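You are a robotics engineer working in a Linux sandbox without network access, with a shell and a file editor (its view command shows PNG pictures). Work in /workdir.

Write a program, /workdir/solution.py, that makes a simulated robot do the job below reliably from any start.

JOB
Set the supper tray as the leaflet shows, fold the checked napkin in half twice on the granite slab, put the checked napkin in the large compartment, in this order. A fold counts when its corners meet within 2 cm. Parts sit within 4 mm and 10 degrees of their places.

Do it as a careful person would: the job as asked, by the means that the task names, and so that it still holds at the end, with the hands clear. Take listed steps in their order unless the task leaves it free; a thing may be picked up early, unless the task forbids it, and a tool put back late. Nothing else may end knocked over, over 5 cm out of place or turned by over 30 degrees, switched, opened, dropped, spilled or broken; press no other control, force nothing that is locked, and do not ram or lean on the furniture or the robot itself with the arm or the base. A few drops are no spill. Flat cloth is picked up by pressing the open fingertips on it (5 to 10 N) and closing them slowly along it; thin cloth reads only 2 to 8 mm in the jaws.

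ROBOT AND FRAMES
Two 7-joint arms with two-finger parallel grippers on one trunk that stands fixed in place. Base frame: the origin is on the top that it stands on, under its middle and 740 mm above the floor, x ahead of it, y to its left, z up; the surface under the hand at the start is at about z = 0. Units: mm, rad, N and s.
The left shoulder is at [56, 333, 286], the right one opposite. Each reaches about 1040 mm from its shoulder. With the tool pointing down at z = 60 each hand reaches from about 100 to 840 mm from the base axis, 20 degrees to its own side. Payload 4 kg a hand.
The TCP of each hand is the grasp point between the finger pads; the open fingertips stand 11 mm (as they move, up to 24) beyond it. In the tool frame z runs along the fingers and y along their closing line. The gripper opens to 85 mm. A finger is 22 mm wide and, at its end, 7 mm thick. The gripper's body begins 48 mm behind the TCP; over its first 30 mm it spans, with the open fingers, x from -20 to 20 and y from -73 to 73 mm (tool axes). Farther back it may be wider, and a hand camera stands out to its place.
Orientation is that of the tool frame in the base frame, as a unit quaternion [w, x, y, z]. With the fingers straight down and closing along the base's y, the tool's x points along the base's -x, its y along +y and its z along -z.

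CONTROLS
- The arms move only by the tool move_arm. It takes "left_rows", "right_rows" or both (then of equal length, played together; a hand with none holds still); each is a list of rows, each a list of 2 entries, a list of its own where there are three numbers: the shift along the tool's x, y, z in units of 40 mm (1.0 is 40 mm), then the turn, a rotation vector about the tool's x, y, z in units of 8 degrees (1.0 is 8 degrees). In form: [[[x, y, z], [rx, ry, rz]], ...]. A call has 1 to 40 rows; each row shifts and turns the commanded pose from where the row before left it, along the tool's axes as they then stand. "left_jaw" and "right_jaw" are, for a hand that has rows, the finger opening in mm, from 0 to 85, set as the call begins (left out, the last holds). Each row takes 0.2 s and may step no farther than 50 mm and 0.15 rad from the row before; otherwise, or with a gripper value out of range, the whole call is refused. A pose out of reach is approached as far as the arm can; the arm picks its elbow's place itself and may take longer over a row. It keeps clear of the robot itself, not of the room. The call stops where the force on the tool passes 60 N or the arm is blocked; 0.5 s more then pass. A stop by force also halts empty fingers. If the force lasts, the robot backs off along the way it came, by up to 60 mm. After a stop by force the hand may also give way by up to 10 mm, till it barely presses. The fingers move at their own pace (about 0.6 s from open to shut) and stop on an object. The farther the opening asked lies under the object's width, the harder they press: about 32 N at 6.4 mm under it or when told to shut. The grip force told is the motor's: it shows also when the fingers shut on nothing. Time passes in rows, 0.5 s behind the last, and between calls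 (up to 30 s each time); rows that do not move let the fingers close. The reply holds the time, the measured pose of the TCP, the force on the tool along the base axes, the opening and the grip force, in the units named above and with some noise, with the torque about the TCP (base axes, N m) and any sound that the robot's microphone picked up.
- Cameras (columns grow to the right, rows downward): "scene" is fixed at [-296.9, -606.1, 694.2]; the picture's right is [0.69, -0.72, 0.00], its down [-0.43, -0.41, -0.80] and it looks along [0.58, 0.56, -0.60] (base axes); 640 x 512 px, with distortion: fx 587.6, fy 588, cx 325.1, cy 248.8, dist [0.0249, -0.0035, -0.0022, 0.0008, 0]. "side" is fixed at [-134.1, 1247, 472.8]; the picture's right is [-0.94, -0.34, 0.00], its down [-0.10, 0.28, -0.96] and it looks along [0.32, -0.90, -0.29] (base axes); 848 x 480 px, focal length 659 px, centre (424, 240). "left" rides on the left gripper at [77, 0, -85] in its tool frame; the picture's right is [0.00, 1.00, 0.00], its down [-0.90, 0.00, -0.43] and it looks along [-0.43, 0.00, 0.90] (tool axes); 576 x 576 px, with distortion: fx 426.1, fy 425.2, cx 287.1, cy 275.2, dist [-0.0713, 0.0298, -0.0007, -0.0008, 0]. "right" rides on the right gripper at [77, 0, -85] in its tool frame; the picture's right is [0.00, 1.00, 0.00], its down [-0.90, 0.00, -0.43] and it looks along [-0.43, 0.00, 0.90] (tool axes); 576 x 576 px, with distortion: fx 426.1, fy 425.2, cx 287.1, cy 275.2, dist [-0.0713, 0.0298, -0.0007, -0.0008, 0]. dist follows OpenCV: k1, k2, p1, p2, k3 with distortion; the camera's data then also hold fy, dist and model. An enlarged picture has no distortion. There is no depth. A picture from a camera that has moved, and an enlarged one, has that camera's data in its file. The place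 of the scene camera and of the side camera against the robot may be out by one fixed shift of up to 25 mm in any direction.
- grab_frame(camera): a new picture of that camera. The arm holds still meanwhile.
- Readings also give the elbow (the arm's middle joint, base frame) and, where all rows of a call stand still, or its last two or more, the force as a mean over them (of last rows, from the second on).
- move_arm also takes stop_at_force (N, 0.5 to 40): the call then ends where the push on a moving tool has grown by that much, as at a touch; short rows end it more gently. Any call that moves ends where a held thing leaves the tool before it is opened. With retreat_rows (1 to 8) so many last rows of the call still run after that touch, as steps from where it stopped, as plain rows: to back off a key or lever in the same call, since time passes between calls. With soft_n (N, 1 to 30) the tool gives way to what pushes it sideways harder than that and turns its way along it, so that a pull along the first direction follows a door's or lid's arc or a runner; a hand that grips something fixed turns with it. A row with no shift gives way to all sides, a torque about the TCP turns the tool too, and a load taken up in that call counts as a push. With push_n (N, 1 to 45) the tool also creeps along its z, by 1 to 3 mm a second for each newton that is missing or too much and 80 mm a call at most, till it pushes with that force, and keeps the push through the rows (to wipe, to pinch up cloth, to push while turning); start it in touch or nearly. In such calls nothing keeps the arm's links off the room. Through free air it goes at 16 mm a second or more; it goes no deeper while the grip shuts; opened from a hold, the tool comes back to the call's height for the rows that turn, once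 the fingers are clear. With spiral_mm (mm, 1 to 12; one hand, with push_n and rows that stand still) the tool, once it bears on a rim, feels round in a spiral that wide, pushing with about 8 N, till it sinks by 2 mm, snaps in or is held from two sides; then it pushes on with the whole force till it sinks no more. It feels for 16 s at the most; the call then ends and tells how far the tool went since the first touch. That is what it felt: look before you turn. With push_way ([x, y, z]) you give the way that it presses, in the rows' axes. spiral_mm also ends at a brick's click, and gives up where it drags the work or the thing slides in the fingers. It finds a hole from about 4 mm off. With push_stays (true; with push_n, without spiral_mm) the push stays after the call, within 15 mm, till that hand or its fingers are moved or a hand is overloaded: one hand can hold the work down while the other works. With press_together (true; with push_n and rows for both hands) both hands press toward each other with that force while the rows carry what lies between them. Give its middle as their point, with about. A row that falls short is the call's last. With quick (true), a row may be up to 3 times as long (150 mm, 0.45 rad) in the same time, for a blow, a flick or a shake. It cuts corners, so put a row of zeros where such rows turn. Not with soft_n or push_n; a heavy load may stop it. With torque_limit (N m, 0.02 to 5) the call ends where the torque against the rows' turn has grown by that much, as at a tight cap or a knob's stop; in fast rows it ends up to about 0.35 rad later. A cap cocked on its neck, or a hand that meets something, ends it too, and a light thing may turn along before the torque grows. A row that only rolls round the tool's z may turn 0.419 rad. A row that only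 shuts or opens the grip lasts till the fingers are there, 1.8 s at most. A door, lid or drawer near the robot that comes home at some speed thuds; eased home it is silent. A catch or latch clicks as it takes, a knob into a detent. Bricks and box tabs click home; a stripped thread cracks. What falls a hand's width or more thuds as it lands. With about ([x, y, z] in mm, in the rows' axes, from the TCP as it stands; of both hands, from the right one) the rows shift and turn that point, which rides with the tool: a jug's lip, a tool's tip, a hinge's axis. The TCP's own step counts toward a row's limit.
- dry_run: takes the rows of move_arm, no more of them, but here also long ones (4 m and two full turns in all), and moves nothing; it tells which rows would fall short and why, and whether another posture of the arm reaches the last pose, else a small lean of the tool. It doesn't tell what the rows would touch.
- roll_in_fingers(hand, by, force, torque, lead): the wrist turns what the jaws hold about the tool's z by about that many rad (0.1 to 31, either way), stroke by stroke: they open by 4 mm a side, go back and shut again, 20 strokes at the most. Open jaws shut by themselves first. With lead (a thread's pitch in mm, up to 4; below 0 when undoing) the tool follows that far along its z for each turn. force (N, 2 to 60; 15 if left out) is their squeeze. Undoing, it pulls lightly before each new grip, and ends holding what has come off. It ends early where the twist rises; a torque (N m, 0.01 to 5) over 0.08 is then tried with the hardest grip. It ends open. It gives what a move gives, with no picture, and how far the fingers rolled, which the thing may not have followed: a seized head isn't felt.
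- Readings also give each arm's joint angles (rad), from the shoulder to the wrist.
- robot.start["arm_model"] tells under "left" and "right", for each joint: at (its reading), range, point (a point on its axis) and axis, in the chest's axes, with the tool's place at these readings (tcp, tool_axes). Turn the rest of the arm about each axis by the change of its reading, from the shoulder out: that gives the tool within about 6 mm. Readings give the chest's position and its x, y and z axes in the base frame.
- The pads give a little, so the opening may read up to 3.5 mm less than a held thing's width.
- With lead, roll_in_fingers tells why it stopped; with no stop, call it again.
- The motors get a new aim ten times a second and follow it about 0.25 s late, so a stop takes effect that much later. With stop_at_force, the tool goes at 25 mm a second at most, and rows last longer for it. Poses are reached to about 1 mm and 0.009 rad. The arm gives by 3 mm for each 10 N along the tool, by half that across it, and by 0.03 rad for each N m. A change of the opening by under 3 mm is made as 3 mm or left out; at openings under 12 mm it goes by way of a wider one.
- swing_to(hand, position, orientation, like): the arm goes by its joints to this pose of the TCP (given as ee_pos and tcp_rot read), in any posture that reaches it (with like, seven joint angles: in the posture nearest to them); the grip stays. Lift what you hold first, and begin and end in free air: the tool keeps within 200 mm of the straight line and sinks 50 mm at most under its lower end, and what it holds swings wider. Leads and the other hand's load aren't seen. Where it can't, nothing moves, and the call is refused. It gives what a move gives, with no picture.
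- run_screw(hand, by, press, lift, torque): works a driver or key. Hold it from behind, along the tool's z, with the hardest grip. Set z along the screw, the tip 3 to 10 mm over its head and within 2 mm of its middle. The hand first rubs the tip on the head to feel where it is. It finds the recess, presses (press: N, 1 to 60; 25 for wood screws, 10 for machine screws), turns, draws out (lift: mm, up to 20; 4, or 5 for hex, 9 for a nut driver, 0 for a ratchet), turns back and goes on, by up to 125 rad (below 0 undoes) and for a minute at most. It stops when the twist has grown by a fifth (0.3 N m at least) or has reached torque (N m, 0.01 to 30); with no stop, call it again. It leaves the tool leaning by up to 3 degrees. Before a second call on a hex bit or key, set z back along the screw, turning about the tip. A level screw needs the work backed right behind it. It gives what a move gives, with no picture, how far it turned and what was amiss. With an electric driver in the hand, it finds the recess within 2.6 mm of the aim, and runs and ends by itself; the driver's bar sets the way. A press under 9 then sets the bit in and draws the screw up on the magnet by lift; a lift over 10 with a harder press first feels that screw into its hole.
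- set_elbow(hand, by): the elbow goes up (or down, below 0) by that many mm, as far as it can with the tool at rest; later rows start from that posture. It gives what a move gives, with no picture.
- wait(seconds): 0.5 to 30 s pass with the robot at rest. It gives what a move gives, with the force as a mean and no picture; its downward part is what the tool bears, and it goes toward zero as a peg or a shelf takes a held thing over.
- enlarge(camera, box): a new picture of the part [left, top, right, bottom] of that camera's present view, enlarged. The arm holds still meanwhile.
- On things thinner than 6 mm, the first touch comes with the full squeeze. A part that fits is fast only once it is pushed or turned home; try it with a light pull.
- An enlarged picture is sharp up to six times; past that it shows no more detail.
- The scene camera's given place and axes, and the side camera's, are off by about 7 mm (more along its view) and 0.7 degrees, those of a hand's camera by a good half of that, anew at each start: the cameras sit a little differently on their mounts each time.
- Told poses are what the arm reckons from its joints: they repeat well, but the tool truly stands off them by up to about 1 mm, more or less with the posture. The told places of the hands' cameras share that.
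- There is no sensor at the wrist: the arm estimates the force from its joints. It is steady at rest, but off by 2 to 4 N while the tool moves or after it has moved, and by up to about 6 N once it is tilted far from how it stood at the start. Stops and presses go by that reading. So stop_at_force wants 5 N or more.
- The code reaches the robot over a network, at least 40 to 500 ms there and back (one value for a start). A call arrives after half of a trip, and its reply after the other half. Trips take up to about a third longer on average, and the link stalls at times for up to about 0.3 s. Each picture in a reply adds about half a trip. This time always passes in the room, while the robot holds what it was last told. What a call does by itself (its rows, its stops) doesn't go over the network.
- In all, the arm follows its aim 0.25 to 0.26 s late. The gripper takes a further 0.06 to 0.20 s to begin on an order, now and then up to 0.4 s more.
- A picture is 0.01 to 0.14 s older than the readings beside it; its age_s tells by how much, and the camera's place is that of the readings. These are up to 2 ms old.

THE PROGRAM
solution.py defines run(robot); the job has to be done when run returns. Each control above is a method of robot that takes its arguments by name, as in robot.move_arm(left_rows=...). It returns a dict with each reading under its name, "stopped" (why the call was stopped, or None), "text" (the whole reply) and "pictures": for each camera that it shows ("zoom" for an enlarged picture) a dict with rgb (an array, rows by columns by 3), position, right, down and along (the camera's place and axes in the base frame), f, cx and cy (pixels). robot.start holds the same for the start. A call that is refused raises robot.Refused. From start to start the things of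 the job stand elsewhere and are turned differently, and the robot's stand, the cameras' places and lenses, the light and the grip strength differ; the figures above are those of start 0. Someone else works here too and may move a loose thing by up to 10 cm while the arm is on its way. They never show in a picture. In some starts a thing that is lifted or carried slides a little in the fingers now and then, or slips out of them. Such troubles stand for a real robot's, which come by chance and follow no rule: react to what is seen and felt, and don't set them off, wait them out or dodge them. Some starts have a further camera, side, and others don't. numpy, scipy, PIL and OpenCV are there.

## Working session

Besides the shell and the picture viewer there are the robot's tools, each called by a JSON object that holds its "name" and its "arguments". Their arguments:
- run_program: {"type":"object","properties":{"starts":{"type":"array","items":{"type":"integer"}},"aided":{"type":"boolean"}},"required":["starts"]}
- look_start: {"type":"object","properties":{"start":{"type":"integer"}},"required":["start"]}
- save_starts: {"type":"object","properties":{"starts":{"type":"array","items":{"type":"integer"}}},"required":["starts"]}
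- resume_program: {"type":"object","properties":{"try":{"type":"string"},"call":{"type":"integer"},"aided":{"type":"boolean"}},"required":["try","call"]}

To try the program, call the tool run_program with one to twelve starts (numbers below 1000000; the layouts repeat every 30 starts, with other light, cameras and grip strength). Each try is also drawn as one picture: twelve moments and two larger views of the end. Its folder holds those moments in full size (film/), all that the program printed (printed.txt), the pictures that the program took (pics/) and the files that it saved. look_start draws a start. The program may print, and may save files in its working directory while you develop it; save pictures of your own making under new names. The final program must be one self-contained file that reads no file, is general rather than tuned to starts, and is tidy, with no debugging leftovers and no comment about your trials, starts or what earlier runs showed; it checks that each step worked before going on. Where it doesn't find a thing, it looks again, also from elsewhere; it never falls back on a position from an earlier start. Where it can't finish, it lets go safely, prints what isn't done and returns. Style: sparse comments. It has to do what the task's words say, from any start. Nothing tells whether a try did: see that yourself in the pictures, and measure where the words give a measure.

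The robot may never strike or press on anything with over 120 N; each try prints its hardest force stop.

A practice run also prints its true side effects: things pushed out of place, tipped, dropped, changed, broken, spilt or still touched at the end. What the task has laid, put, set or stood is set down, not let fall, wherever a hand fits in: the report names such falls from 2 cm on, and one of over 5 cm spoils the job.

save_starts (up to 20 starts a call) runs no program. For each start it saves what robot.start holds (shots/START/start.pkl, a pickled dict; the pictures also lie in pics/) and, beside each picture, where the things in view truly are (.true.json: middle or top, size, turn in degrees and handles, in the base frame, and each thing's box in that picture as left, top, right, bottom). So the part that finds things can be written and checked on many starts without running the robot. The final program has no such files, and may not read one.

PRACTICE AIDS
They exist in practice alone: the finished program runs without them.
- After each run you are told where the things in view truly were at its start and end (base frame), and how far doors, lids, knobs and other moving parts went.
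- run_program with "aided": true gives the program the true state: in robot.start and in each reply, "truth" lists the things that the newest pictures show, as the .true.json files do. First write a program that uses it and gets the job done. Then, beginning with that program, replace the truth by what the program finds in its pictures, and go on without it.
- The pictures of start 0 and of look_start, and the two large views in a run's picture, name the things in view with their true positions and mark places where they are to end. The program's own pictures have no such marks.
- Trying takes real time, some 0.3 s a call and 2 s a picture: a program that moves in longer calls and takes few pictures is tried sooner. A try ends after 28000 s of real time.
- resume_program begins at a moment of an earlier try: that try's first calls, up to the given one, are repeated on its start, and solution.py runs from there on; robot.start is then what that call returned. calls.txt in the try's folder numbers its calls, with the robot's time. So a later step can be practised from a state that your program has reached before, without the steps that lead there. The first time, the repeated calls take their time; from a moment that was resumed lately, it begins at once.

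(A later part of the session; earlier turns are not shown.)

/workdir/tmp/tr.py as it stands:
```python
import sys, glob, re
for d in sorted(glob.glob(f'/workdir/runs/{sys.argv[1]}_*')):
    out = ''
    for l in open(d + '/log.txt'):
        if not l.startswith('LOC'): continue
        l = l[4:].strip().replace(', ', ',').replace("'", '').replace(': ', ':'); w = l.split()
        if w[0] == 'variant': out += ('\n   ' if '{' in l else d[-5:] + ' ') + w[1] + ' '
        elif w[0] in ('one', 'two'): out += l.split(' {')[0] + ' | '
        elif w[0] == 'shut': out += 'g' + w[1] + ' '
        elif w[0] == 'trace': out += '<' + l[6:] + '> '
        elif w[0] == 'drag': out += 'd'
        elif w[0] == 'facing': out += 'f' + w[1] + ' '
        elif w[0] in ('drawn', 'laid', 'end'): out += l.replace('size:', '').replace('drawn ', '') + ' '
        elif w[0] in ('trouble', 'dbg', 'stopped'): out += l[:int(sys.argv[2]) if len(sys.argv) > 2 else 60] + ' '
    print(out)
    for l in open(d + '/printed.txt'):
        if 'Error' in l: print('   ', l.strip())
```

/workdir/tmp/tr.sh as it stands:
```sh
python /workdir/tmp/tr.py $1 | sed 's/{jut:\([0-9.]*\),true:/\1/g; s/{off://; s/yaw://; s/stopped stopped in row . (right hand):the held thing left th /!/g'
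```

```bash
cd /workdir && bash tmp/tr.sh 070; cd tmp && python tagm.py 070 6 260 two,end
```

```text
17643 3 g1.6 one [-5,7] [0,4] t25 | g2.0 two [-3,5] [8,-4] [4,-2] sp 14 t39 | f-90 g3.2 end [5,3] [0,-8] [3,-1] sp 12 t39 [4,-2],ext:94,FLAP:1,[157,161]} 
17674 4 g1.5 one [-6,6] [1,3] t25 | !g1.9 two [-1,7] [8,-7] [6,-3] sp 17 t39 | f-90 g3.0 end [5,2] [-7,-4] [0,2] sp 13 t40 [2,-2],ext:95,FLAP:1,[172,161]} 
17705 5 g1.6 one [-4,4] [4,3] t25 | g1.9 two [1,3] [8,-16] [5,-11] sp 20 t37 | f-90 g3.2 end [4,1] [-13,-5] [-8,2] sp 18 t42 [0,-1],ext:87,FLAP:1,[152,162]} 
17731 1 g1.7 one [-2,7] [2,4] t24 | g2.0 two [-3,1] [7,-6] [2,-3] sp 12 t38 | f-91 g3.3 end [1,3] [-5,-7] [2,1] sp 12 t34 [4,-5],ext:91,[160,162]} 
17766 6 g1.6 one [-2,6] [4,4] t25 | g2.0 two [0,1] [8,-12] [2,-7] sp 15 t37 | f-91 g2.8 end [1,-1] [-7,-7] [-1,3] sp 12 t35 [6,-5],ext:88,[161,162]} 
17799 9 g1.4 one [-2,5] [7,2] t27 | g2.2 two [8,5] [3,-15] [1,-4] sp 21 t42 | f-91 g2.9 end [4,-5] [-12,-2] [0,3] sp 16 t32 [5,-5],ext:96,[166,160]} 
17847 27 g1.6 one [-3,6] [2,4] t25 | g2.0 two [-2,2] [9,-7] [4,-3] sp 14 t39 | f-90 g2.9 end [2,2] [-5,-8] [1,0] sp 12 t40 [5,-5],ext:89,FLAP:1,[155,162]} 
17879 29 g1.5 one [0,7] [3,5] t25 | g1.9 two [-1,0] [10,-12] [3,-7] sp 16 t39 | f-90 g2.7 end [0,0] [-8,-10] [-2,2] sp 13 t35 [3,-5],ext:89,[162,160]} 
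17906 26 g1.5 one [9,6] [16,3] t28 | g1.9 two [0,-9] [5,-33] [4,-16] sp 33 t32 | f-90 g3.0 end [-9,-2] [-32,-7] [-12,2] sp 33 t29 [5,-4],ext:96,[168,162]} 
17924 14 g1.5 one [-3,5] [5,2] t26 | g2.0 two [-1,2] [5,-11] [2,-4] sp 14 t39 | f-91 g2.8 end [2,3] [-7,-4] [0,2] sp 11 t48 [2,-2],ext:84,FLAP:1,[149,161]} 
17956 16 g1.4 one [-6,0] [9,-1] t27 | g2.2 two [2,6] [10,-4] [10,7] sp 13 t53 | f-91 g2.9 end [4,-3] [-1,-10] [12,-1] sp 16 t47 [5,-4],ext:87,[161,160]} 
17998 28 g1.5 one [-2,3] [9,0] t27 | g2.0 two [0,0] [3,-19] [3,-8] sp 19 t46 | f-91 g2.9 end [0,-1] [-16,-4] [-2,3] sp 16 t45 [7,-5],ext:97,[164,158]} 
```

View /workdir/tmp/m1.png

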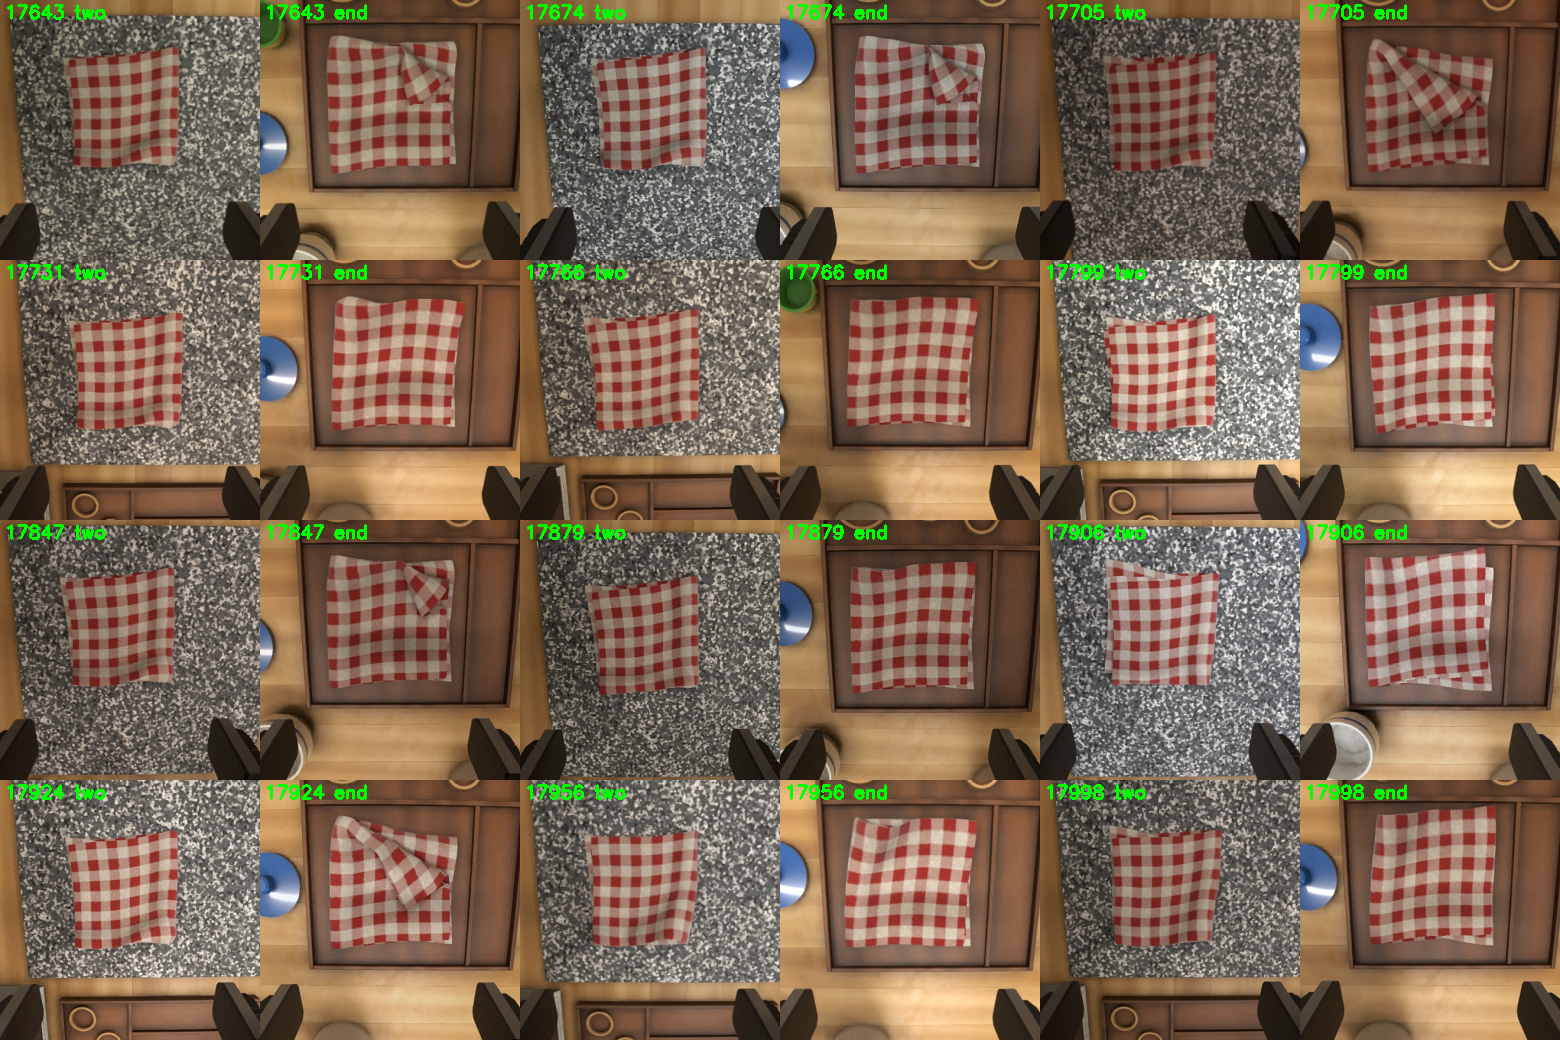

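```bash
cd /workdir && bash tmp/tr.sh 069; echo; grep -h "LOC variant" runs/069_*/log.txt; echo; cat tmp/tr.sh; bash tmp/tr.sh 066; echo; bash tmp/tr.sh 065; cat dev/a_motion.py
```

```text
17283 3 g1.6 one [-7,-1] [11,-3] t27 | g11.2 g2.8 two [1,-6] [19,3] [12,-4] sp 20 t37 | f-91 g1.9 f-90 g2.5 end [-4,-1] [10,-16] [1,-8] sp 21 t36 [-7,6],ext:98,[164,161]} 
17314 4 g1.6 one [-3,3] [8,2] t27 | g2.3 two [5,-3] [-1,-11] [-4,0] sp 11 t41 | f-90 g1.6 f-90 g3.2 end [3,-11] [1,-22] [15,-18] sp 23 t37 [6,3],ext:89,FLAP:1,[162,158]} 
17345 5 g1.5 one [-3,3] [7,2] t27 | g2.0 two [9,2] [12,-4] [5,3] sp 13 t36 | f-90 g2.8 end [2,-9] [-1,-13] [8,-1] sp 15 t35 [3,-3],ext:89,FLAP:1,[158,161]} 
17371 1 g1.4 one [-6,2] [9,-1] t27 | g2.2 two [-2,-5] [7,2] [-1,-7] sp 12 t33 | f-91 g2.9 end [-2,1] [7,-6] [-4,2] sp 14 t34 [-7,-7],ext:90,[160,160]} 
17406 6 g1.6 one [-2,2] [9,0] t27 | g2.0 two [3,3] [8,-1] [6,10] sp 12 t69 | !f-91 g2.9 end [2,-5] [6,-12] [18,-5] sp 19 t53 [8,-4],ext:92,[159,154]} 
17439 9 g1.6 one [-4,4] [7,1] t27 | g2.0 two [7,4] [7,-5] [4,3] sp 9 t45 | f-91 g2.9 end [5,-6] [-2,-6] [4,-1] sp 8 t49 [0,-5],ext:92,[160,160]} 
17472 12 g1.5 one [-3,3] [8,1] t27 | g2.0 two [-2,-3] [2,3] [-6,-5] sp 11 t38 | f-91 g2.8 end [-2,2] [3,0] [-6,5] sp 10 t30 [-7,5],ext:91,[157,161]} 
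17512 22 g1.5 one [-9,2] [5,-1] t26 | g2.0 two [1,9] [5,-3] [6,3] sp 13 t42 | f-91 g3.3 end [9,-1] [0,-5] [8,-4] sp 10 t34 [6,-1],ext:97,FLAP:1,[159,156]} 
17546 26 g1.5 one [-5,4] [5,1] t26 | !g1.9 two [1,4] [9,-9] [6,-2] sp 15 t38 | f-90 g2.7 end [4,2] [-5,-8] [3,1] sp 13 t44 [3,-4],ext:89,FLAP:1,[154,163]} 
17564 14 g1.6 one [-5,0] [13,-2] t27 | g10.0 g2.4 two [-2,-4] [24,-9] [15,-12] sp 26 t39 | f-91 g1.9 f-91 g2.9 end [-3,3] [-3,-14] [-7,-3] sp 17 t42 [-8,3],ext:96,[165,163]} 
17596 16 g1.5 one [-6,1] [11,-1] t27 | g2.0 two [5,7] [8,1] [8,12] sp 14 t70 | f-91 g3.2 end [9,-6] [7,-13] [20,-13] sp 24 t48 [13,3],ext:96,FLAP:1,[158,163]} 
17638 28 g1.6 one [-6,1] [10,-2] t27 | g2.1 two [5,5] [6,-8] [6,4] sp 13 t49 | f-91 g3.1 end [5,-5] [-5,-8] [8,0] sp 15 t35 [0,-4],ext:85,[163,153]} 

LOC variant 3 [1, 68, 52, 10, 0, 68]
LOC variant 4 [-1, 54, 52, 8, -1.5, 64]
LOC variant 5 [-1, 68, 36, 8, -1.5, 64]
LOC variant 1 [1, 68, 52, 10, 0, 68]
LOC variant 6 [-1, 54, 52, 8, -1.5, 64]
LOC variant 9 [-1, 68, 36, 8, -1.5, 64]
LOC variant 12 [1, 68, 52, 10, 0, 68]
LOC variant 22 [-1, 54, 52, 8, -1.5, 64]
LOC variant 26 [-1, 68, 36, 8, -1.5, 64]
LOC variant 14 [1, 68, 52, 10, 0, 68]
LOC variant 16 [-1, 54, 52, 8, -1.5, 64]
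LOC variant 28 [-1, 68, 36, 8, -1.5, 64]

python /workdir/tmp/tr.py $1 | sed 's/{jut:\([0-9.]*\),true:/\1/g; s/{off://; s/yaw://; s/stopped stopped in row . (right hand):the held thing left th /!/g'
16560 0 g1.7 one [3,9] [3,8] t26 | g2.0 two [-4,-3] [0,-7] [-9,-6] sp 11 t31 | 
   {} [4,2] [1,6] [10,4] sp 11 t30 {jut:12.1} f-91 g3.2 <0/3/3/10 1/4/4/9 3/4/8/22 3/3/6/13 6/6/8/15> 
16592 2 g1.7 one [-4,3] [4,3] t26 | g2.0 two [5,7] [3,-1] [-1,2] sp 9 t33 | 
   {short:18} [-6,-7] [-3,1] [1,-3] sp 9 t30 {jut:11.2} f-91 g2.9 <6/4/2/5 5/8/8/64 7/10/14/52 5/11/17/59 9/10/21/48> 
16628 8 g1.6 one [-2,7] [0,6] t26 | g1.9 two [0,5] [-1,5] [-8,5] sp 9 t33 | 
   {jut:16,deep:4} [-1,-5] [1,-5] [7,-5] sp 9 t33 {jut:14.6} f-90 g2.9 <2/0/8/10 1/0/8/14 4/3/10/24 3/2/10/26 2/1/6/32> 
16661 11 g1.7 one [-3,6] [3,4] t26 | !g2.1 two [-2,6] [3,6] [-3,7] sp 8 t31 | 
   {short:18,jut:14,deep:6,L:2} [2,-6] [-2,-6] [4,-7] sp 8 t31 {jut:13.4} f-91 g3.1 <1/2/5/8 8/10/25/18 4/5/27/22 12/8/26/23 13/8/26/28> 
16693 13 g1.6 one [-1,6] [7,3] t26 | g2.5 g1.9 two [3,1] [1,4] [-3,13] sp 13 t35 | 
   {} ![-4,-4] [-2,-9] [1,-17] sp 17 t35 {jut:13.1} f-91 g3.1 <3/3/9/12 3/4/10/11 4/4/10/11 4/4/12/12 3/2/8/11> 
16729 19 g1.7 one [-2,8] [2,5] t26 | g2.0 two [0,5] [-1,3] [-7,4] sp 8 t32 | 
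   {short:18} [-1,-6] [1,-3] [6,-5] sp 8 t33 {jut:12.5} f-91 g2.9 <1/1/7/7 1/0/7/7 2/1/11/15 1/1/9/16 4/3/12/16> 
16761 21 g1.5 one [-4,4] [5,3] t26 | g2.0 two [0,5] [0,5] [-6,8] sp 10 t33 | 
   {jut:16,deep:4} [-1,-6] [-1,-6] [5,-9] sp 10 t33 {jut:15.1} f-91 g2.7 <13/18/17/69 14/17/17/120 17/17/19/191 15/19/17/226 13/26/13/231> 
16777 7 g1.6 one [-3,5] [3,4] t26 | g2.1 two [-3,5] [7,5] [1,5] sp 10 t28 | 
   {short:18,jut:14,deep:6,L:2} [4,-4] [-6,-4] [0,-4] sp 10 t28 {jut:14.3} f-90 g2.8 <2/5/6/6 4/6/7/9 2/5/5/4 6/6/8/9 5/4/3/12> 
16801 1 g1.5 one [-3,6] [5,3] t26 | g2.0 two [0,4] [1,-4] [-2,2] sp 8 t37 | 
   {} [-1,-3] [-1,5] [1,-1] sp 8 t33 {jut:12.5} f-91 g2.7 <2/6/4/7 1/6/3/6 2/5/13/6 2/6/18/7 2/4/23/7> 
16845 15 g1.5 one [1,7] [2,7] t26 | g2.1 two [2,1] [-3,-4] [-9,-2] sp 11 t37 | 
   {short:18} [-2,-2] [3,2] [10,0] sp 12 t32 {jut:13.2} f-91 g3.3 <3/1/3/9 4/2/4/9 2/2/23/10 2/2/25/8 5/5/33/9> 
16878 18 g1.7 one [2,5] [7,5] t26 | g2.0 two [0,-3] [-5,-6] [-11,0] sp 11 t33 | 
   {jut:16,deep:4} [0,3] [5,6] [11,-1] sp 12 t32 {jut:15.5} f-91 g10.6 [-6,-8] [-5,-8] [7,-16] sp 17 t31 {jut:16.0} f-91 g3.3 <7/3/30/10 7/4/34/11 5/3/37/12 6/3/39/11 6/3/33/11> 
16907 17 g1.6 one [-1,5] [6,4] t26 | g1.9 two [2,3] [2,-4] [-2,3] sp 8 t34 | 
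   {short:18,jut:14,deep:6,L:2} [-3,-4] [-2,2] [2,-4] sp 7 t28 {jut:12.8} f-91 g3.2 <4/3/3/8 5/6/17/20 7/7/24/27 11/9/25/26 9/8/17/36> 

16200 0 g1.5 one [-4,5] [2,3] t26 | g1.9 two [-1,5] [-2,4] [-8,5] sp 9 t34 | f-91 g3.0 end [2,-6] [2,-7] [67,-74] sp 100 t24 [3,2],ext:88,[157,160]} 
16232 2 g1.5 one [-6,2] [7,1] t26 | g2.0 two [2,7] [1,4] [-2,10] sp 10 t31 | f-90 g2.7 end [-3,-8] [-2,-8] [58,-79] sp 99 t25 [13,5],ext:93,[157,160]} 
16268 8 g1.5 one [-2,7] [0,6] t26 | g2.0 two [-2,3] [2,2] [-5,1] sp 7 t30 | !f-91 g2.8 end [4,-3] [-1,-6] [62,-75] sp 97 t25 [6,8],ext:91,[159,159]} 
16301 11 g1.4 one [-3,5] [2,4] t26 | g2.2 two [4,4] [2,-1] [-4,1] sp 9 t32 | f-91 g3.2 end [-3,-24] [-13,-47] [0,-69] sp 69 t35 [9,-3],ext:96,[157,158]} 
16333 13 g1.5 one [-5,3] [4,2] t26 | g2.1 two [11,14] [2,8] [-1,12] sp 18 t32 | f-91 g2.7 end [-5,-8] [0,-10] [44,-65] sp 78 t29 [4,5],ext:88,[160,158]} 
16369 19 g1.6 one [-3,3] [10,0] t26 | g2.0 two [2,4] [2,4] [-1,13] sp 13 t32 | f-90 g2.8 end [-2,-6] [-2,-8] [3,-17] sp 17 t30 [-7,4],ext:90,[158,160]} 
16401 21 g1.6 one [-6,1] [9,-1] t26 | g1.9 two [2,8] [2,5] [-2,11] sp 11 t32 | f-91 g2.9 end [1,-7] [2,-5] [5,-12] sp 13 t26 [3,4],ext:90,[157,160]} 
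16417 7 g1.6 one [-1,2] [10,0] t26 | g2.0 two [1,3] [3,3] [0,14] sp 14 t31 | f-90 g3.2 end [-2,-6] [-4,-8] [0,-18] sp 18 t29 [1,6],ext:88,[158,162]} 
16441 1 g1.7 one [-1,6] [6,3] t26 | g2.0 two [1,2] [4,-6] [-1,1] sp 9 t65 | f-91 g2.9 end [2,-1] [-1,-6] [9,5] sp 15 t42 [7,-5],ext:88,[159,160]} 
16473 3 g1.7 one [-2,4] [5,3] t25 | g2.0 two [1,2] [2,-8] [-2,-2] sp 10 t38 | f-90 g2.9 end [1,2] [-3,-4] [3,2] sp 8 t31 [6,-6],ext:94,[161,161]} 
16504 4 g1.6 one [-6,5] [0,3] t25 | g1.9 two [0,6] [4,-2] [0,0] sp 9 t49 | f-90 g2.9 end [6,0] [2,-6] [6,1] sp 8 t32 [5,-6],ext:87,[160,157]} 
16536 6 g1.6 one [-6,4] [6,1] t26 | g1.9 two [4,5] [1,-10] [0,-3] sp 15 t52 | f-91 g3.2 end [9,-4] [1,-7] [8,-5] sp 10 t34 [8,-5],ext:89,[159,160]} 
from contextlib import suppress
from copy import copy
from functools import lru_cache, partial
from itertools import product

import cv2
import numpy as np
from scipy import ndimage
from scipy.spatial.transform import Rotation

UP = np.array([0.0, 0.0, 1.0])
TOOL_DOWN = np.diag([-1.0, 1.0, -1.0])
STILL = [[0.0, 0.0, 0.0], [0.0, 0.0, 0.0]]
TIP = 24.0  # closed fingertips beyond the TCP
CAMERA = np.array([77.0, 0.0, -85.0])
MOUNT_GIVE = (2.5, 2.5, 7.0, 0.3, 0.3, 0.3)
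CAMERA_AXES = Rotation.from_matrix(np.array([[0, 1, 0], [-0.903, 0, -0.43], [-0.43, 0, 0.903]]).T).as_matrix()

# The tray in its own frame: x runs toward the rings, y toward the largest of them.
TRAY = (165.0, 140.0, 18.0)
TRAY_FLOOR, TRAY_WALL, RING_TOP = 6.0, 6.0, 16.2
RINGS = {"cup": (105.0, 88.0, 36.4), "dish": (105.0, 5.0, 27.0),
         "salt": (86.0, -58.0, 22.5), "pepper": (128.0, -105.0, 22.5)}
WALLS = [(162, 0, 3, 140), (-162, 0, 3, 140), (0, 137, 165, 3), (0, -137, 165, 3),
         (48.5, 0, 2.5, 140), (-58, -76.5, 106, 2.5)]  # middles and half sizes
SPOON_PLACE = (-61.0, -107.0)
COMPARTMENT = (-56.0, 31.0)
SLAB, SLAB_TOP = 193.0, 8.0  # half its side, and its top
NAPKIN, CLOTH = 323.0, 9.5  # its side, and its top on the slab
CLUTTER_TOP = 36.0
LEAFLET = 210  # half its width


class Trouble(Exception):
    """A step that did not work out."""


def unit(v):
    v = np.asarray(v, float)
    return v / max(np.linalg.norm(v), 1e-9)


def norm(v):
    return float(np.linalg.norm(v))


def at(xy, z):
    return np.array([xy[0], xy[1], z], float)


def heading(v):
    return float(np.degrees(np.arctan2(v[1], v[0])))


def way(degrees):
    return np.array([np.cos(np.radians(degrees)), np.sin(np.radians(degrees)), 0.0])


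def wrap(degrees):
    return (degrees + 180.0) % 360.0 - 180.0


def turn(axis, degrees):
    return Rotation.from_rotvec(unit(axis) * np.radians(degrees)).as_matrix()


def tool(yaw, pitch=0.0):
    """Fingers down with the camera facing `yaw`; pitch swings the fingertips that way."""
    return turn(UP, yaw) @ turn([0, -1, 0], pitch) @ TOOL_DOWN


def upright(r):
    """The same turn about the vertical, without its lean."""
    return turn(np.cross(r[:, 2], UP), np.degrees(np.arccos(min(r[2, 2], 1.0)))) @ r


def compose(a, b):
    return a[0] + a[1] @ b[0], a[1] @ b[1]


def inverse(pose):
    return -pose[1].T @ pose[0], pose[1].T


def raised(pose, by):
    return pose[0] + by * UP, pose[1]


def reach_of_tips(gap):
    return float(np.interp(gap, [0, 20, 40, 60, 85], [23.7, 23.9, 21.9, 18.5, 10.6]))


def disc(radius):
    return cv2.getStructuringElement(cv2.MORPH_ELLIPSE, (2 * radius + 1,) * 2)


def hand_boxes(gap):
    """Fingers, linkage, palm, camera and wrist as boxes in the tool frame."""
    tip, half = reach_of_tips(gap), gap / 2
    finger = [((-11, 11), (half, half + 7.5), (tip - 17, tip)),
              ((-12, 12), (half, half + 19), (tip - 42, tip - 17)),
              ((-19, 19), (half * 0.6, 46 + half * 0.64), (-80, tip - 42))]
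    mirrored = [(x, (-y[1], -y[0]), z) for x, y, z in finger]
    return finger + mirrored + [((-32, 32), (-42, 42), (-150, -58)), ((45, 112), (-28, 28), (-135, -68)),
                                ((-46, 46), (-46, 46), (-350, -150)), ((40, 90), (-46, 46), (-190, -140))]


@lru_cache(maxsize=None)
def hand_points(gap):
    points = []
    for box in hand_boxes(gap):
        step = 8 if box[2][1] > -20 else 14 if box[2][1] > -50 else 28
        lines = [np.linspace(a, b, int(np.ceil((b - a) / step)) + 1) for a, b in box]
        points += [p for p in product(*lines) if any(v in ends for v, ends in zip(p, box))]
    return np.array(points)


def between(a, b, count):
    shares = np.arange(1, count + 1)[:, None] / count
    turns = Rotation.from_rotvec(shares * Rotation.from_matrix(a[1].T @ b[1]).as_rotvec()).as_matrix()
    return list(zip(a[0] + shares * (b[0] - a[0]), a[1] @ turns))


def subdivide(pose, poses, step, twist=0.13):
    """The poses with enough others between them to keep each step short."""
    out = []
    for a, b in zip([pose] + poses, poses):
        angle = np.arccos(np.clip((np.sum(a[1] * b[1]) - 1) / 2, -1, 1))
        out += between(a, b, int(max(1, np.ceil(norm(b[0] - a[0]) / step), np.ceil(angle / twist))))
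    return out


def rows_through(pose, poses):
    rows = []
    for (p0, r0), (p, r) in zip([pose] + poses, poses):
        spin = np.degrees(Rotation.from_matrix(r0.T @ r).as_rotvec())
        rows.append([(r0.T @ (p - p0) / 40).tolist(), (spin / 8).tolist()])
    return rows


class Room:
    """What the hands have to keep clear of."""

    def __init__(self):
        self.posts = {"trunk": [((0, 0), 52, 115), ((48, 11), 26, 115), ((48, -11), 26, 115), ((-50, 0), 70, 900)]}
        self.leaflets = []
        self.tray = self.slab = self.clutter = None

    def on_tray(self, xy, z=0.0):
        return at(self.tray, z) + turn(UP, self.tray[2]) @ at(xy, 0)

    def level(self, point):
        return TRAY_FLOOR * np.all(np.abs((point - at(self.tray, 0)) @ turn(UP, self.tray[2]))[:2] < TRAY[:2])

    def over_tray(self, points):
        """The distance to the tray's walls."""
        local = (points - at(self.tray, 0)) @ turn(UP, self.tray[2])
        aside = np.min([np.maximum(np.abs(local[..., 0] - x) - a, np.abs(local[..., 1] - y) - b)
                        for x, y, a, b in WALLS], axis=0)
        return np.maximum(aside, local[..., 2] - TRAY[2])

    def uneven(self, points):
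        """Whether a wall or a ring lies under any of the points."""
        flat = points * [1, 1, 0]
        rings = [np.linalg.norm(flat - self.on_tray(ring), axis=1) - ring[2] for ring in RINGS.values()]
        return np.min([self.over_tray(flat), *rings]) < 3

    def distance(self, points, spare=()):
        x, y, z = points[..., 0], points[..., 1], points[..., 2]
        found = [np.maximum(np.hypot(x - place[0], y - place[1]) - radius, z - top)
                 for name, posts in self.posts.items() if name not in spare for place, radius, top in posts]
        for foot, yaw in self.leaflets:
            back, aside = (points - foot) @ way(yaw), np.abs((points - foot) @ way(yaw + 90))
            found += [np.maximum.reduce([0.44 * z - 0.9 * back, aside - LEAFLET - 6, z - 268]) - 6, 185 - back]
        if self.tray is not None and "tray" not in spare:
            local = np.abs((points - at(self.tray, 0)) @ turn(UP, self.tray[2]))
            found.append(np.maximum.reduce([local[..., 0] - TRAY[0], local[..., 1] - TRAY[1], z - TRAY[2]]))
        if self.clutter is not None and "clutter" not in spare:
            corner, step, away = self.clutter
            cells = np.clip(np.rint((points[..., :2] - corner) / step).astype(int), 0, np.array(away.shape) - 1)
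            found.append(np.maximum(away[cells[..., 0], cells[..., 1]], z - CLUTTER_TOP))
        found.append(z + 999 if "table" in spare else z - 11)
        return np.minimum.reduce(found)

    def clearance(self, poses, gap, spare=(), load=None):
        shape = hand_points(int(np.ceil(gap / 5) * 5))
        shape = shape if load is None else np.vstack([shape, load])
        return min(float(self.distance(shape @ r.T + p, spare).min()) for p, r in poses)


class Chain:
    """Kinematics of one arm, for many postures at once."""

    def __init__(self, start, side):
        model = start["arm_model"][side]
        origin, chest = np.array(start["chest position"]), np.array(start["chest axes"])
        self.rest = np.array(model["at"])
        self.limits = np.array(model["range"])
        self.points = np.array(model["point"]) @ chest + origin
        self.axes = np.array([unit(a) for a in model["axis"]]) @ chest
        self.tcp = np.array(model["tcp"]) @ chest + origin
        self.frame = Rotation.from_matrix((np.array(model["tool_axes"]) @ chest).T).as_matrix()
        self.skews = [np.cross(np.eye(3), a) for a in self.axes]
        self.base, self.shoulder = self.points[:2]

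    def forward(self, q):
        r, t = np.tile(np.eye(3), (len(q), 1, 1)), np.zeros((len(q), 3))
        points, axes = np.zeros((2, len(q), 7, 3))
        for i, k in enumerate(self.skews):
            points[:, i], axes[:, i] = r @ self.points[i] + t, r @ self.axes[i]
            d = (q[:, i] - self.rest[i])[:, None, None]
            r = r @ (np.eye(3) + np.sin(d) * k + (1 - np.cos(d)) * (k @ k))
            t = points[:, i] - r @ self.points[i]
        return r @ self.tcp + t, r @ self.frame, points, axes

    def approach(self, q, pose, rounds):
        """Least joint motion toward a pose, as the arm's own controller goes."""
        for i in range(rounds + 1):
            p, r, points, axes = self.forward(q)
            error = np.hstack([(pose[0] - p) / 300,
                               Rotation.from_matrix(pose[1] @ r.transpose(0, 2, 1)).as_rotvec()])
            if i == rounds:
                return q, np.linalg.norm(error, axis=1) * 300, points
            jac = np.concatenate([np.cross(axes, p[:, None] - points) / 300, axes], axis=2)
            gram = jac.transpose(0, 2, 1) @ jac + 1e-4 * np.eye(6)
            dq = (jac @ np.linalg.solve(gram, error[..., None]))[..., 0]
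            q = q + dq / np.maximum(1, np.abs(dq).max(axis=1, keepdims=True) / 0.4)

    def strain(self, q, miss, points):
        """0 for an easy posture; 1 and more is not to be used."""
        room = np.minimum(q - self.limits[:, 0], self.limits[:, 1] - q)
        room[:, 3] = np.minimum(room[:, 3], (q[:, 3] - 0.25) / 2)
        tight = np.array([0.35, 0.25, 0.35, 0.03, 0.35, 0.08, 0.35])
        easy = np.array([0.9, 0.8, 0.9, 0.14, 0.9, 0.3, 0.8])
        joints = np.clip((easy - room) / (easy - tight), 0, None).max(axis=1)
        elbow = np.clip((520 - points[:, 3, 2]) / 260, 0, None)
        return np.maximum.reduce([joints, elbow, np.clip(miss / 2 - 0.5, 0, None)])

    def stretch(self, pose):
        """A quick guess at the strain, from the wrist's distance to the shoulder."""
        span = norm(pose[0] - 310 * pose[1][:, 2] - self.shoulder)
        return max((330 - span) / 85, (span - 620) / 95, 0)

    def eased(self, pose, least=262):
        """The pose, leant about the fingertips no more than the arm's length asks for."""
        tip, back = pose[0] + TIP * pose[1][:, 2], -pose[1][:, 2]
        home, length = self.shoulder - tip, 310 + TIP
        span = np.clip(norm(length * back - home), least, 702)
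        wanted = np.arccos(np.clip((home @ home + length ** 2 - span ** 2) / (2 * length * norm(home)), -1, 1))
        r = turn(np.cross(home, back), np.degrees(wanted - np.arccos(unit(home) @ back))) @ pose[1]
        return tip - TIP * r[:, 2], r

    def postures(self, pose):
        wrist = pose[0] - 310 * pose[1][:, 2] - self.base
        lean = heading(np.cross(self.axes[1], UP))
        q1 = self.rest[0] + np.radians(wrap(heading(wrist) - lean)) * np.sign(self.axes[0, 2])
        seeds = np.array([[q1 + 0.5 * s * k, 0.6, s, 1.6, 0.0, q6, q7] for s, k in
                          ((0, 0), (0.7, 1), (0.7, -1), (-0.7, 1), (-0.7, -1))
                          for q6 in (0.9, -0.4) for q7 in (-1.5, 1.5)])
        q, miss, points = self.approach(seeds, pose, 22)
        q = np.radians(wrap(np.degrees(q)))
        return q[(self.strain(q, miss, points) < 1) & (q[:, 1] > -0.6)]

    def follow(self, q, poses, spare=0):
        """The worst strain on the way through the poses but the first few, from each posture in q."""
        worst = np.zeros(len(q))
        for i, pose in enumerate(poses):
            before = q
            q, miss, points = self.approach(q, pose, 2)
            if i < min(spare, len(poses) - 1):
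                continue
            jump = np.clip(np.abs(q - before).max(axis=1) / 0.35 - 1, 0, None)
            worst = np.maximum.reduce([worst, self.strain(q, miss, points), jump])
            if worst.min() >= 1:
                break
        return worst

    def plan(self, poses, near):
        """The posture from which the poses are followed best, and its strain."""
        q = self.postures(poses[0])
        if not len(q):
            return None, np.inf
        strain = self.follow(q, subdivide(poses[0], poses, 40))
        rank = strain + 0.02 * np.linalg.norm(q - near, axis=1) + 0.08 * np.abs(q[:, 2]) + 9 * (strain >= 1)
        best = int(np.argmin(rank))
        return q[best], float(strain[best])


class Hand:
    """One arm with its gripper and camera."""

    def __init__(self, robot, readings, room, side):
        self.robot, self.readings, self.room, self.side = robot, readings, room, side
        self.chain = Chain(robot.start, side)
        self.mount, self.wood, self.calibrated = np.zeros(6), None, False
        room.posts[side] = [(self.chain.base, 55, 360)]

    def read(self, name):
        return np.array(self.readings[f"{self.side}_{name}"], float)

    @property
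    def pose(self):
        w, x, y, z = self.read("tcp_rot")
        return self.read("ee_pos"), Rotation.from_quat([x, y, z, w]).as_matrix()

    @property
    def joints(self):
        return self.read("joint angles")

    @property
    def gap(self):
        return float(self.read("finger_gap"))

    def call(self, control, **arguments):
        reply = getattr(self.robot, control)(**arguments)
        self.readings.update(reply)
        return reply

    def rows(self, rows, jaw=None, **options):
        if jaw is not None:
            options[f"{self.side}_jaw"] = float(np.clip(jaw, 0, 85))
        return self.call("move_arm", **{f"{self.side}_rows": rows}, **options)

    def stay(self, count=1, **options):
        return self.rows([STILL] * count, **options)

    def move(self, poses, step=40.0, settle=0, **options):
        """Through the poses in straight lines; returns why it was stopped, or None."""
        poses = subdivide(self.pose, poses, step) + poses[-1:] * settle
        rows = rows_through(self.pose, poses)
        for i in range(0, len(rows), 40):
            reply = self.rows(rows[i:i + 40], **options)
            if reply["stopped"]:
                return reply["stopped"]
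            if "out of reach" in reply["text"] and norm(self.pose[0] - poses[:i + 40][-1][0]) > 4:
                return "out of reach"
        return None

    def swing(self, pose, q):
        x, y, z, w = Rotation.from_matrix(pose[1]).as_quat()
        try:
            return not self.call("swing_to", hand=self.side, position=pose[0].tolist(),
                                 orientation=[w, x, y, z], like=q.tolist())["stopped"]
        except self.robot.Refused:
            return False

    def polar(self, pose):
        """A pose as seen from the arm's base: bearing, radius, height, yaw and lean."""
        p, r = pose
        bearing = heading(p - self.chain.base)
        r = turn(UP, -bearing) @ r
        lean = unit(np.cross(r[:, 2], UP)) * np.degrees(np.arccos(np.clip(-r[2, 2], -1, 1)))
        yaw = heading((turn(lean, -norm(lean)) @ r)[:, 0])
        return np.array([bearing, norm((p - self.chain.base)[:2]), p[2], yaw, lean[0], lean[1]])

    def cartesian(self, polar):
        bearing, radius, z, yaw, *lean = polar
        return (at(self.chain.base + radius * way(bearing), z),
                turn(UP, bearing) @ turn([*lean, 0], norm(lean)) @ tool(yaw + 180))

    def arc(self, a, b):
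        count = int(np.abs((b - a) / [8, 80, 80, 20, 12, 12]).max()) + 1
        return [self.cartesian(a + (b - a) * i / count) for i in range(count + 1)]

    def travel(self, poses, jaw=None):
        """Takes the empty hand to the first pose, in a posture that can follow the others."""
        gap = max(self.gap, jaw or 0)
        here, there = self.polar(self.pose), self.polar(poses[0])
        limit = np.clip(self.chain.plan(poses, self.joints)[1] + 0.15, 0.6, 0.97)
        margin = min(15, self.room.clearance([self.pose, poses[0]], gap) - 2)

        def over(polar, z, radii=None):
            radius, lean = (polar[1], polar[4:]) if radii is None else (np.clip(polar[1], *radii), (0, 0))
            return np.array([polar[0], radius, max(z, polar[2]), polar[3], *lean])

        def free(path):
            return self.room.clearance(subdivide(path[0], path, 30), gap) > margin

        def climbs(polar):
            paths = [self.arc(over(polar, min(polar[2] + 70, 190)), over(polar, 350, radii))
                     for radii in ((340, 480), (250, 480), (0, 600))]
            paths.append([self.cartesian(over(polar, 200))])
            return [path for path in paths if free([self.cartesian(polar)] + path)]

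        outs, backs = climbs(here), [path[::-1] + poses[:1] for path in climbs(there)]
        paths = [self.arc(over(here, z), over(there, z)) + poses[:1] for z in (100, 150, 230, 330)]
        paths += [out + self.arc(self.polar(out[-1]), self.polar(back[0])) + back for out, back in zip(outs[:1], backs)]
        for path in paths:
            steps = subdivide(self.pose, path + poses[1:], 40)
            if free([self.pose] + path) and self.chain.follow(self.joints[None], steps, 3)[0] < limit:
                break
        else:
            plans = [(*self.chain.plan(back + poses[1:], self.joints), back) for back in backs]
            plans = [plan for plan in plans if plan[0] is not None]
            if not outs or not plans:
                raise Trouble("no free way for the arm")
            q, _, path = min(plans, key=lambda plan: max(plan[1], 0.99))
            self.move(outs[0])
            for yaw in (0, 90, -90, None):
                if self.swing(path[0], q):
                    break
                if yaw is None:
                    raise Trouble("the arm can't swing there")
                between = self.cartesian([np.clip((here[0] + there[0]) / 2, -45, 45), 420, 400, yaw, 0, 0])
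                self.swing(between, self.chain.plan([between], (q + self.joints) / 2)[0])
        stop = self.move(path, step=45, jaw=jaw)
        if stop:
            raise Trouble(f"the arm was stopped on its way: {stop}")

    def park(self):
        rest = self.cartesian([105 if self.side == "left" else -105, 400, 350, 0, 0, 0])
        if norm(self.pose[0] - rest[0]) > 30:
            self.travel([rest])

    def back_off(self, jaw, by):
        """Opens the fingers where they are and takes them straight up."""
        self.stay(jaw=jaw)
        self.move([raised(self.pose, by)], step=20)

    def let_go(self):
        """Sets down whatever the fingers still hold."""
        if self.read("grasp_force") > 5:
            self.move([(at(self.pose[0], TIP), self.pose[1])], step=10, stop_at_force=6)
            self.back_off(self.gap + 20, 90)

    def easiest(self, options, gap, spare=(), margin=4.0):
        """Of (cost, poses, ...) options the best one that is free and in reach, or None."""
        best, least = None, np.inf
        for option in sorted(options, key=lambda o: o[0]):
            if option[0] >= least:
                break
            if self.room.clearance(option[1], gap, spare) > margin:
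                strain = self.chain.plan(option[1], self.joints)[1]
                if strain < 0.95 and option[0] + max(strain - 0.3, 0) < least:
                    best, least = option, option[0] + max(strain - 0.3, 0)
        return best

    def reach(self, options, jaw, spare=()):
        """Goes to the beginning of the easiest path, and gives that path."""
        best = self.easiest(options, jaw, ("table", "clutter", *spare))
        if best is None:
            raise Trouble("the arm can't reach there")
        self.travel(best[1], jaw=jaw)
        return best[1]

    def drag(self, point, shift, alongs, spins=(0,), jaw=80, spare=()):
        """Draws and turns a flat thing with two fingertips on its top, in line with one of `alongs`."""
        options = []
        for along, flip, spin in product(alongs, (90, -90), spins):
            path = [(point + share * shift + (reach_of_tips(jaw) + z) * UP, tool(heading(along) + flip + share * spin))
                    for share, z in ((0, 45), (0, 3), (0.33, 0), (0.67, 0), (1, 0), (1, 45))]
            path = [self.chain.eased(pose, 280) for pose in path] if jaw < 20 else path
            options.append((abs(self.polar(path[0])[3] - self.polar(self.pose)[3]) / 900, path))
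        path = self.reach(options, jaw, spare)
        self.move(path[1:2], step=20)
        force = float(np.clip(4 + self.read("ft_force")[2], 3, 14))
        self.stay(3, push_n=force)
        for _ in range(3):
            done = np.argmin([norm((p - self.pose[0])[:2]) + 100 * norm(r - self.pose[1]) for p, r in path[1:4]])
            rest = [(at(p, self.pose[0][2]), r) for p, r in path[2 + done:5]]
            if not self.move(rest, step=8, settle=1, push_n=force):
                break
        self.move([raised(self.pose, 45)], step=25)

    def picture(self):
        return View(self.call("grab_frame", camera=self.side)["pictures"][self.side], self)

    def look_at(self, target, distance, yaws=range(0, 360, 30), leans=(0, 12, 25, 40), raise_by=12.0):
        """A picture with the target above the fingers, from as nearly overhead as can be."""
        aside = np.cross(UP, unit(at(target - self.chain.base, 0)))
        options = []
        for yaw, lean, sign in product(yaws, leans, (-1, 1)):
            if lean or sign > 0:
                tilt = turn(aside, sign * lean)
                r = tilt @ tool(yaw, raise_by - 25.5)
                p = target + distance * tilt[:, 2] - r @ CAMERA
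                spin = abs(self.polar((p, r))[3] - self.polar(self.pose)[3])
                options.append((lean / 60 + spin / 900, [(p, r)]))
        best = self.easiest(options, 85, margin=22)
        if best is None:
            raise Trouble("no place to look from")
        self.travel(best[1], jaw=85)
        return self.picture()
```

```bash
cd /workdir && cat dev/c_cloth.py; cat dev/h_run.py; cat tmp/build6.sh; ls dev tmp | head -150
```

```text
class Outline:
    """The napkin's outline: four sides, each a curve round a rectangle."""

    def __init__(self, centre, yaw, sides):
        slopes = [np.polyfit(s @ way(yaw + 90 * k + 90), s @ way(yaw + 90 * k), 1)[0] for k, s in enumerate(sides)]
        yaw -= np.degrees(np.average(slopes, weights=[len(s) ** 2 for s in sides]))
        self.sides, self.corners = sides, []
        for k in range(4):
            (a, b), (c, d) = sides[k][[-8, -1]], sides[(k + 1) % 4][[7, 0]]
            ahead, back = unit(unit(b - a) + way(yaw + 90 * k + 90)), unit(unit(d - c) + way(yaw + 90 * k))
            self.corners.append(b + ahead * np.linalg.solve(np.array([ahead[:2], -back[:2]]).T, (d - b)[:2])[0])
        self.corners = np.array(self.corners)
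        self.centre, self.yaw = centre, yaw
        self.points = np.concatenate([np.vstack([s, c]) for s, c in zip(sides, self.corners)])
        self.size = np.array([np.median(sides[k] @ way(yaw + 90 * k)) - np.median(sides[k + 2] @ way(yaw + 90 * k))
                              for k in (0, 1)])

    def edge(self, near, inward):
        """The point of the outline that lies in line with `near` along `inward`."""
        side = self.sides[int(np.round(wrap(heading(-inward) - self.yaw) / 90)) % 4]
        aside = np.abs((side - near) @ np.cross(UP, inward))
        return near + inward * np.mean((side[aside < aside.min() + 9] - near) @ inward)


def see_napkin(view, near, half=270):
    """The outline of the checked cloth near a point, or None."""
    points = grid(near, 0, half)
    rgb, free = view.sample(points, view.colours(0.9)), view.sample(points, view.free) > 0
    red, green, blue = np.moveaxis(rgb + 1, -1, 0)
    checks = ((red - 2 * green + blue) / (red + green + blue) > 0.22) & (red > 1.9 * green) & (red > 40) & free
    checks = cv2.morphologyEx(checks.astype(np.uint8), cv2.MORPH_OPEN, disc(2))
    count, labels = cv2.connectedComponents(cv2.dilate(checks, disc(15)))
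    if count < 2:
        return None
    cloth = checks * (labels == 1 + np.argmax(np.bincount(labels[checks > 0])[1:]))
    if cloth.sum() < 1500:
        return None
    middle, size, yaw = cv2.minAreaRect(points[cloth > 0][:, :2].astype(np.float32))
    centre, size = at(middle, near[2]), np.array(size) / 2

    # A colour table learnt inside and outside the red checks tells cloth from ground.
    hull = cv2.fillConvexPoly(np.zeros_like(checks), cv2.convexHull(cv2.findNonZero(cloth)), 1)
    away = cv2.distanceTransform(1 - hull, cv2.DIST_L2, 3)
    shade = np.log(rgb + 1)
    cells = np.stack([(shade[..., 0] - shade[..., 1]) * 30 + 8, (shade[..., 1] - shade[..., 2]) * 30 + 12,
                      shade[..., 1] * 9 - 15], axis=-1)
    cells = np.ravel_multi_index(tuple(np.moveaxis(cells.astype(int), -1, 0)), (64, 40, 40), mode="clip")
    inside, outside = (ndimage.gaussian_filter(np.bincount(cells[m], minlength=102400).reshape(64, 40, 40)
                                               / max(m.sum(), 1), 1.0).ravel()
                       for m in ((hull > 0) & free, (away > 14) & (away < 45) & free))
    vote = ((inside - outside) / (inside + outside + 2e-6))[cells].astype(np.float32) * free

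    sides, seen, trim = [], [], 12 if size.max() > NAPKIN / 3 else 20
    for k in range(4):
        out, depth, length = yaw + 90 * k, size[k % 2], size[1 - k % 2]
        band = grid(centre + (depth - 10) * way(out), out, (36, max(length - trim, 12)))
        cell = (band - points[0, 0]).astype(np.float32)
        votes = cv2.remap(vote, cell[..., 1], cell[..., 0], cv2.INTER_LINEAR)
        gain = ndimage.gaussian_filter1d(np.cumsum(votes, axis=0), 7, axis=1, mode="nearest")
        best = np.argmax(gain, axis=0) + 0.5
        index = np.arange(len(best))
        sound = ndimage.minimum_filter1d(np.abs(best - np.median(best)) < 13, 13, mode="nearest")
        if sound.any():
            best = ndimage.gaussian_filter1d(np.interp(index, index[sound], best[sound]), 4, mode="nearest")
        sides.append((band[0] + best[:, None] * way(out))[::3])
        seen.append(view.sample((sides[-1] + 4 * way(out))[None], view.free).mean())
    outline = Outline(centre, yaw, sides)
    outline.whole = min(seen) > 0.9
    return outline


def see_rim(view, near, inward, reach):
    """The slab's edge within `reach` of a guess, as a point and the way in; None if it doesn't show."""
    band = grid(at(near, SLAB_TOP), heading(-inward), (reach, 180))
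    free = view.sample(band, view.free) > 0
    red, yellow = hues(view.sample(band, view.balanced(0.8)) + 1e-3)
    vote = np.clip(np.hypot(red, yellow) / 0.26 - 1, -1, 1) * free
    found = np.argmax(ndimage.uniform_filter1d(np.cumsum(vote, axis=0), 9, axis=1), axis=0) + 0.5
    along = np.arange(len(found)) - 180
    seen = (found > 2) & (found < 2 * reach - 2) & free[np.minimum(found.astype(int) + 4, 2 * reach), along + 180]
    lines = np.array(list(product(np.arange(-0.1, 0.1, 0.005), range(2 * reach))))
    close = (np.abs(lines[:, :1] * along + lines[:, 1:] - found) < 1.5) & seen
    close = close[np.argmax(close.sum(axis=1))]
    if close.sum() < 70:
        return None
    slope, middle = np.polyfit(along[close], found[close], 1)
    return at(near, 0) + (reach - middle) * inward, way(heading(inward) - np.degrees(slope))


def see_flap(view, outline):
    """Where the checks run slantwise, as on a corner that has flipped back; None if they run square all over."""
    points = grid(outline.centre, outline.yaw, 64)
    along, across = np.gradient(ndimage.gaussian_filter(np.log(view.sample(points)[..., 1] + 2.0), 1.7))
    slope = along + 1j * across
    square, whole = (ndimage.gaussian_filter(np.abs(slope) * share, 11) for share in (np.cos(4 * np.angle(slope)), 1))
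    slant = square < -0.03 * whole
    return points[slant].mean(axis=0) if slant.sum() > 150 else None


def run(robot):
    table = Table(robot)
    napkin = Napkin(table)
    steps = [("look over the table", table.get_bearings)]
    steps += [(f"set the {part.name}", partial(table.set_part, part)) for part in table.parts]
    steps += [("check the tray", table.check), ("fold the napkin", napkin.first_fold),
              ("fold it again", napkin.second_fold), ("put it in the large compartment", napkin.put_away)]
    for done, (_, step) in enumerate(steps):
        try:
            step()
        except (Trouble, robot.Refused) as trouble:
            print(f"Stopped: {trouble}. Not done:", ", ".join(name for name, _ in steps[done:]))
            break
    else:
        print("The tray is set and the folded napkin lies in it.")
    for hand in table.hands:
        with suppress(Trouble, robot.Refused):
            hand.let_go()
            hand.park()
#!/bin/bash
cd /workdir; cat dev/[a-h]_*.py dev/xn.py dev/xp.py dev/w0.py $(for f in "$@"; do echo dev/$f.py; done) > solution.py
dev:
a_motion.py
b_view.py
c_cloth.py
d_parts.py
e_setting.py
f_table.py
g_napkin.py
h_run.py
kin_test.py
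v1.py
w0.py
w1.py
w10.py
w2.py
w3.py
w4.py
w5.py
w6.py
w7.py
w8.py
w9.py
wq.py
x1.py
x10.py
x11.py
x12.py
x13.py
x14.py
x15.py
x16.py
x17.py
x18.py
x19.py
x2.py
x20.py
x21.py
x22.py
x3.py
x4.py
x5.py
x6.py
x7.py
x8.py
x9.py
xl.py
xlib.py
xm.py
xn.py
xp.py
y0.py
y1.py
y2.py
y3.py
y4.py
y5.py
y6.py
yq.py
z0.py
z1.py
z2.py
z3.py
z4.py
z5.py
z6.py

tmp:
an19.py
b_new.py
build.sh
build2.sh
build3.sh
build4.sh
build5.sh
build6.sh
c_base.py
cal.py
cal1.jsonl
cal2.jsonl
cal2.py
cal3.jsonl
cal4.jsonl
cal5.jsonl
cal6.jsonl
cal7.jsonl
cal_an.py
chk.sh
crop.py
err.txt
fast.py
final.sh
flips.py
g_napkin_old.py
g_napkin_v2.py
g_napkin_v3.py
g_napkin_v4.py
jit.py
jobs.json
log.txt
m1.png
m2.png
m3.png
mc.py
mc2.py
mc2a.txt
mc2b.txt
mc3.py
mk.sh
mk2.sh
mock.py
mont.py
mounts.pkl
mv.py
o1.py
o1_150.pkl
o1_74.pkl
o2.py
o2_150.pkl
o2_70.pkl
off.py
opt.py
pm.py
pn.py
pr.py
r1.sh
r1.txt
r2.txt
reach.py
reach2.py
reach3.py
res.sh
rest.npy
restW.npy
rp.py
rp2.py
runm.py
s0.png
s1.png
s1.py
s2.py
s2.sh
s3.py
s3.sh
s4.py
s4.sh
s5.py
sim.py
sl.py
sol_cur.py
sum.sh
```

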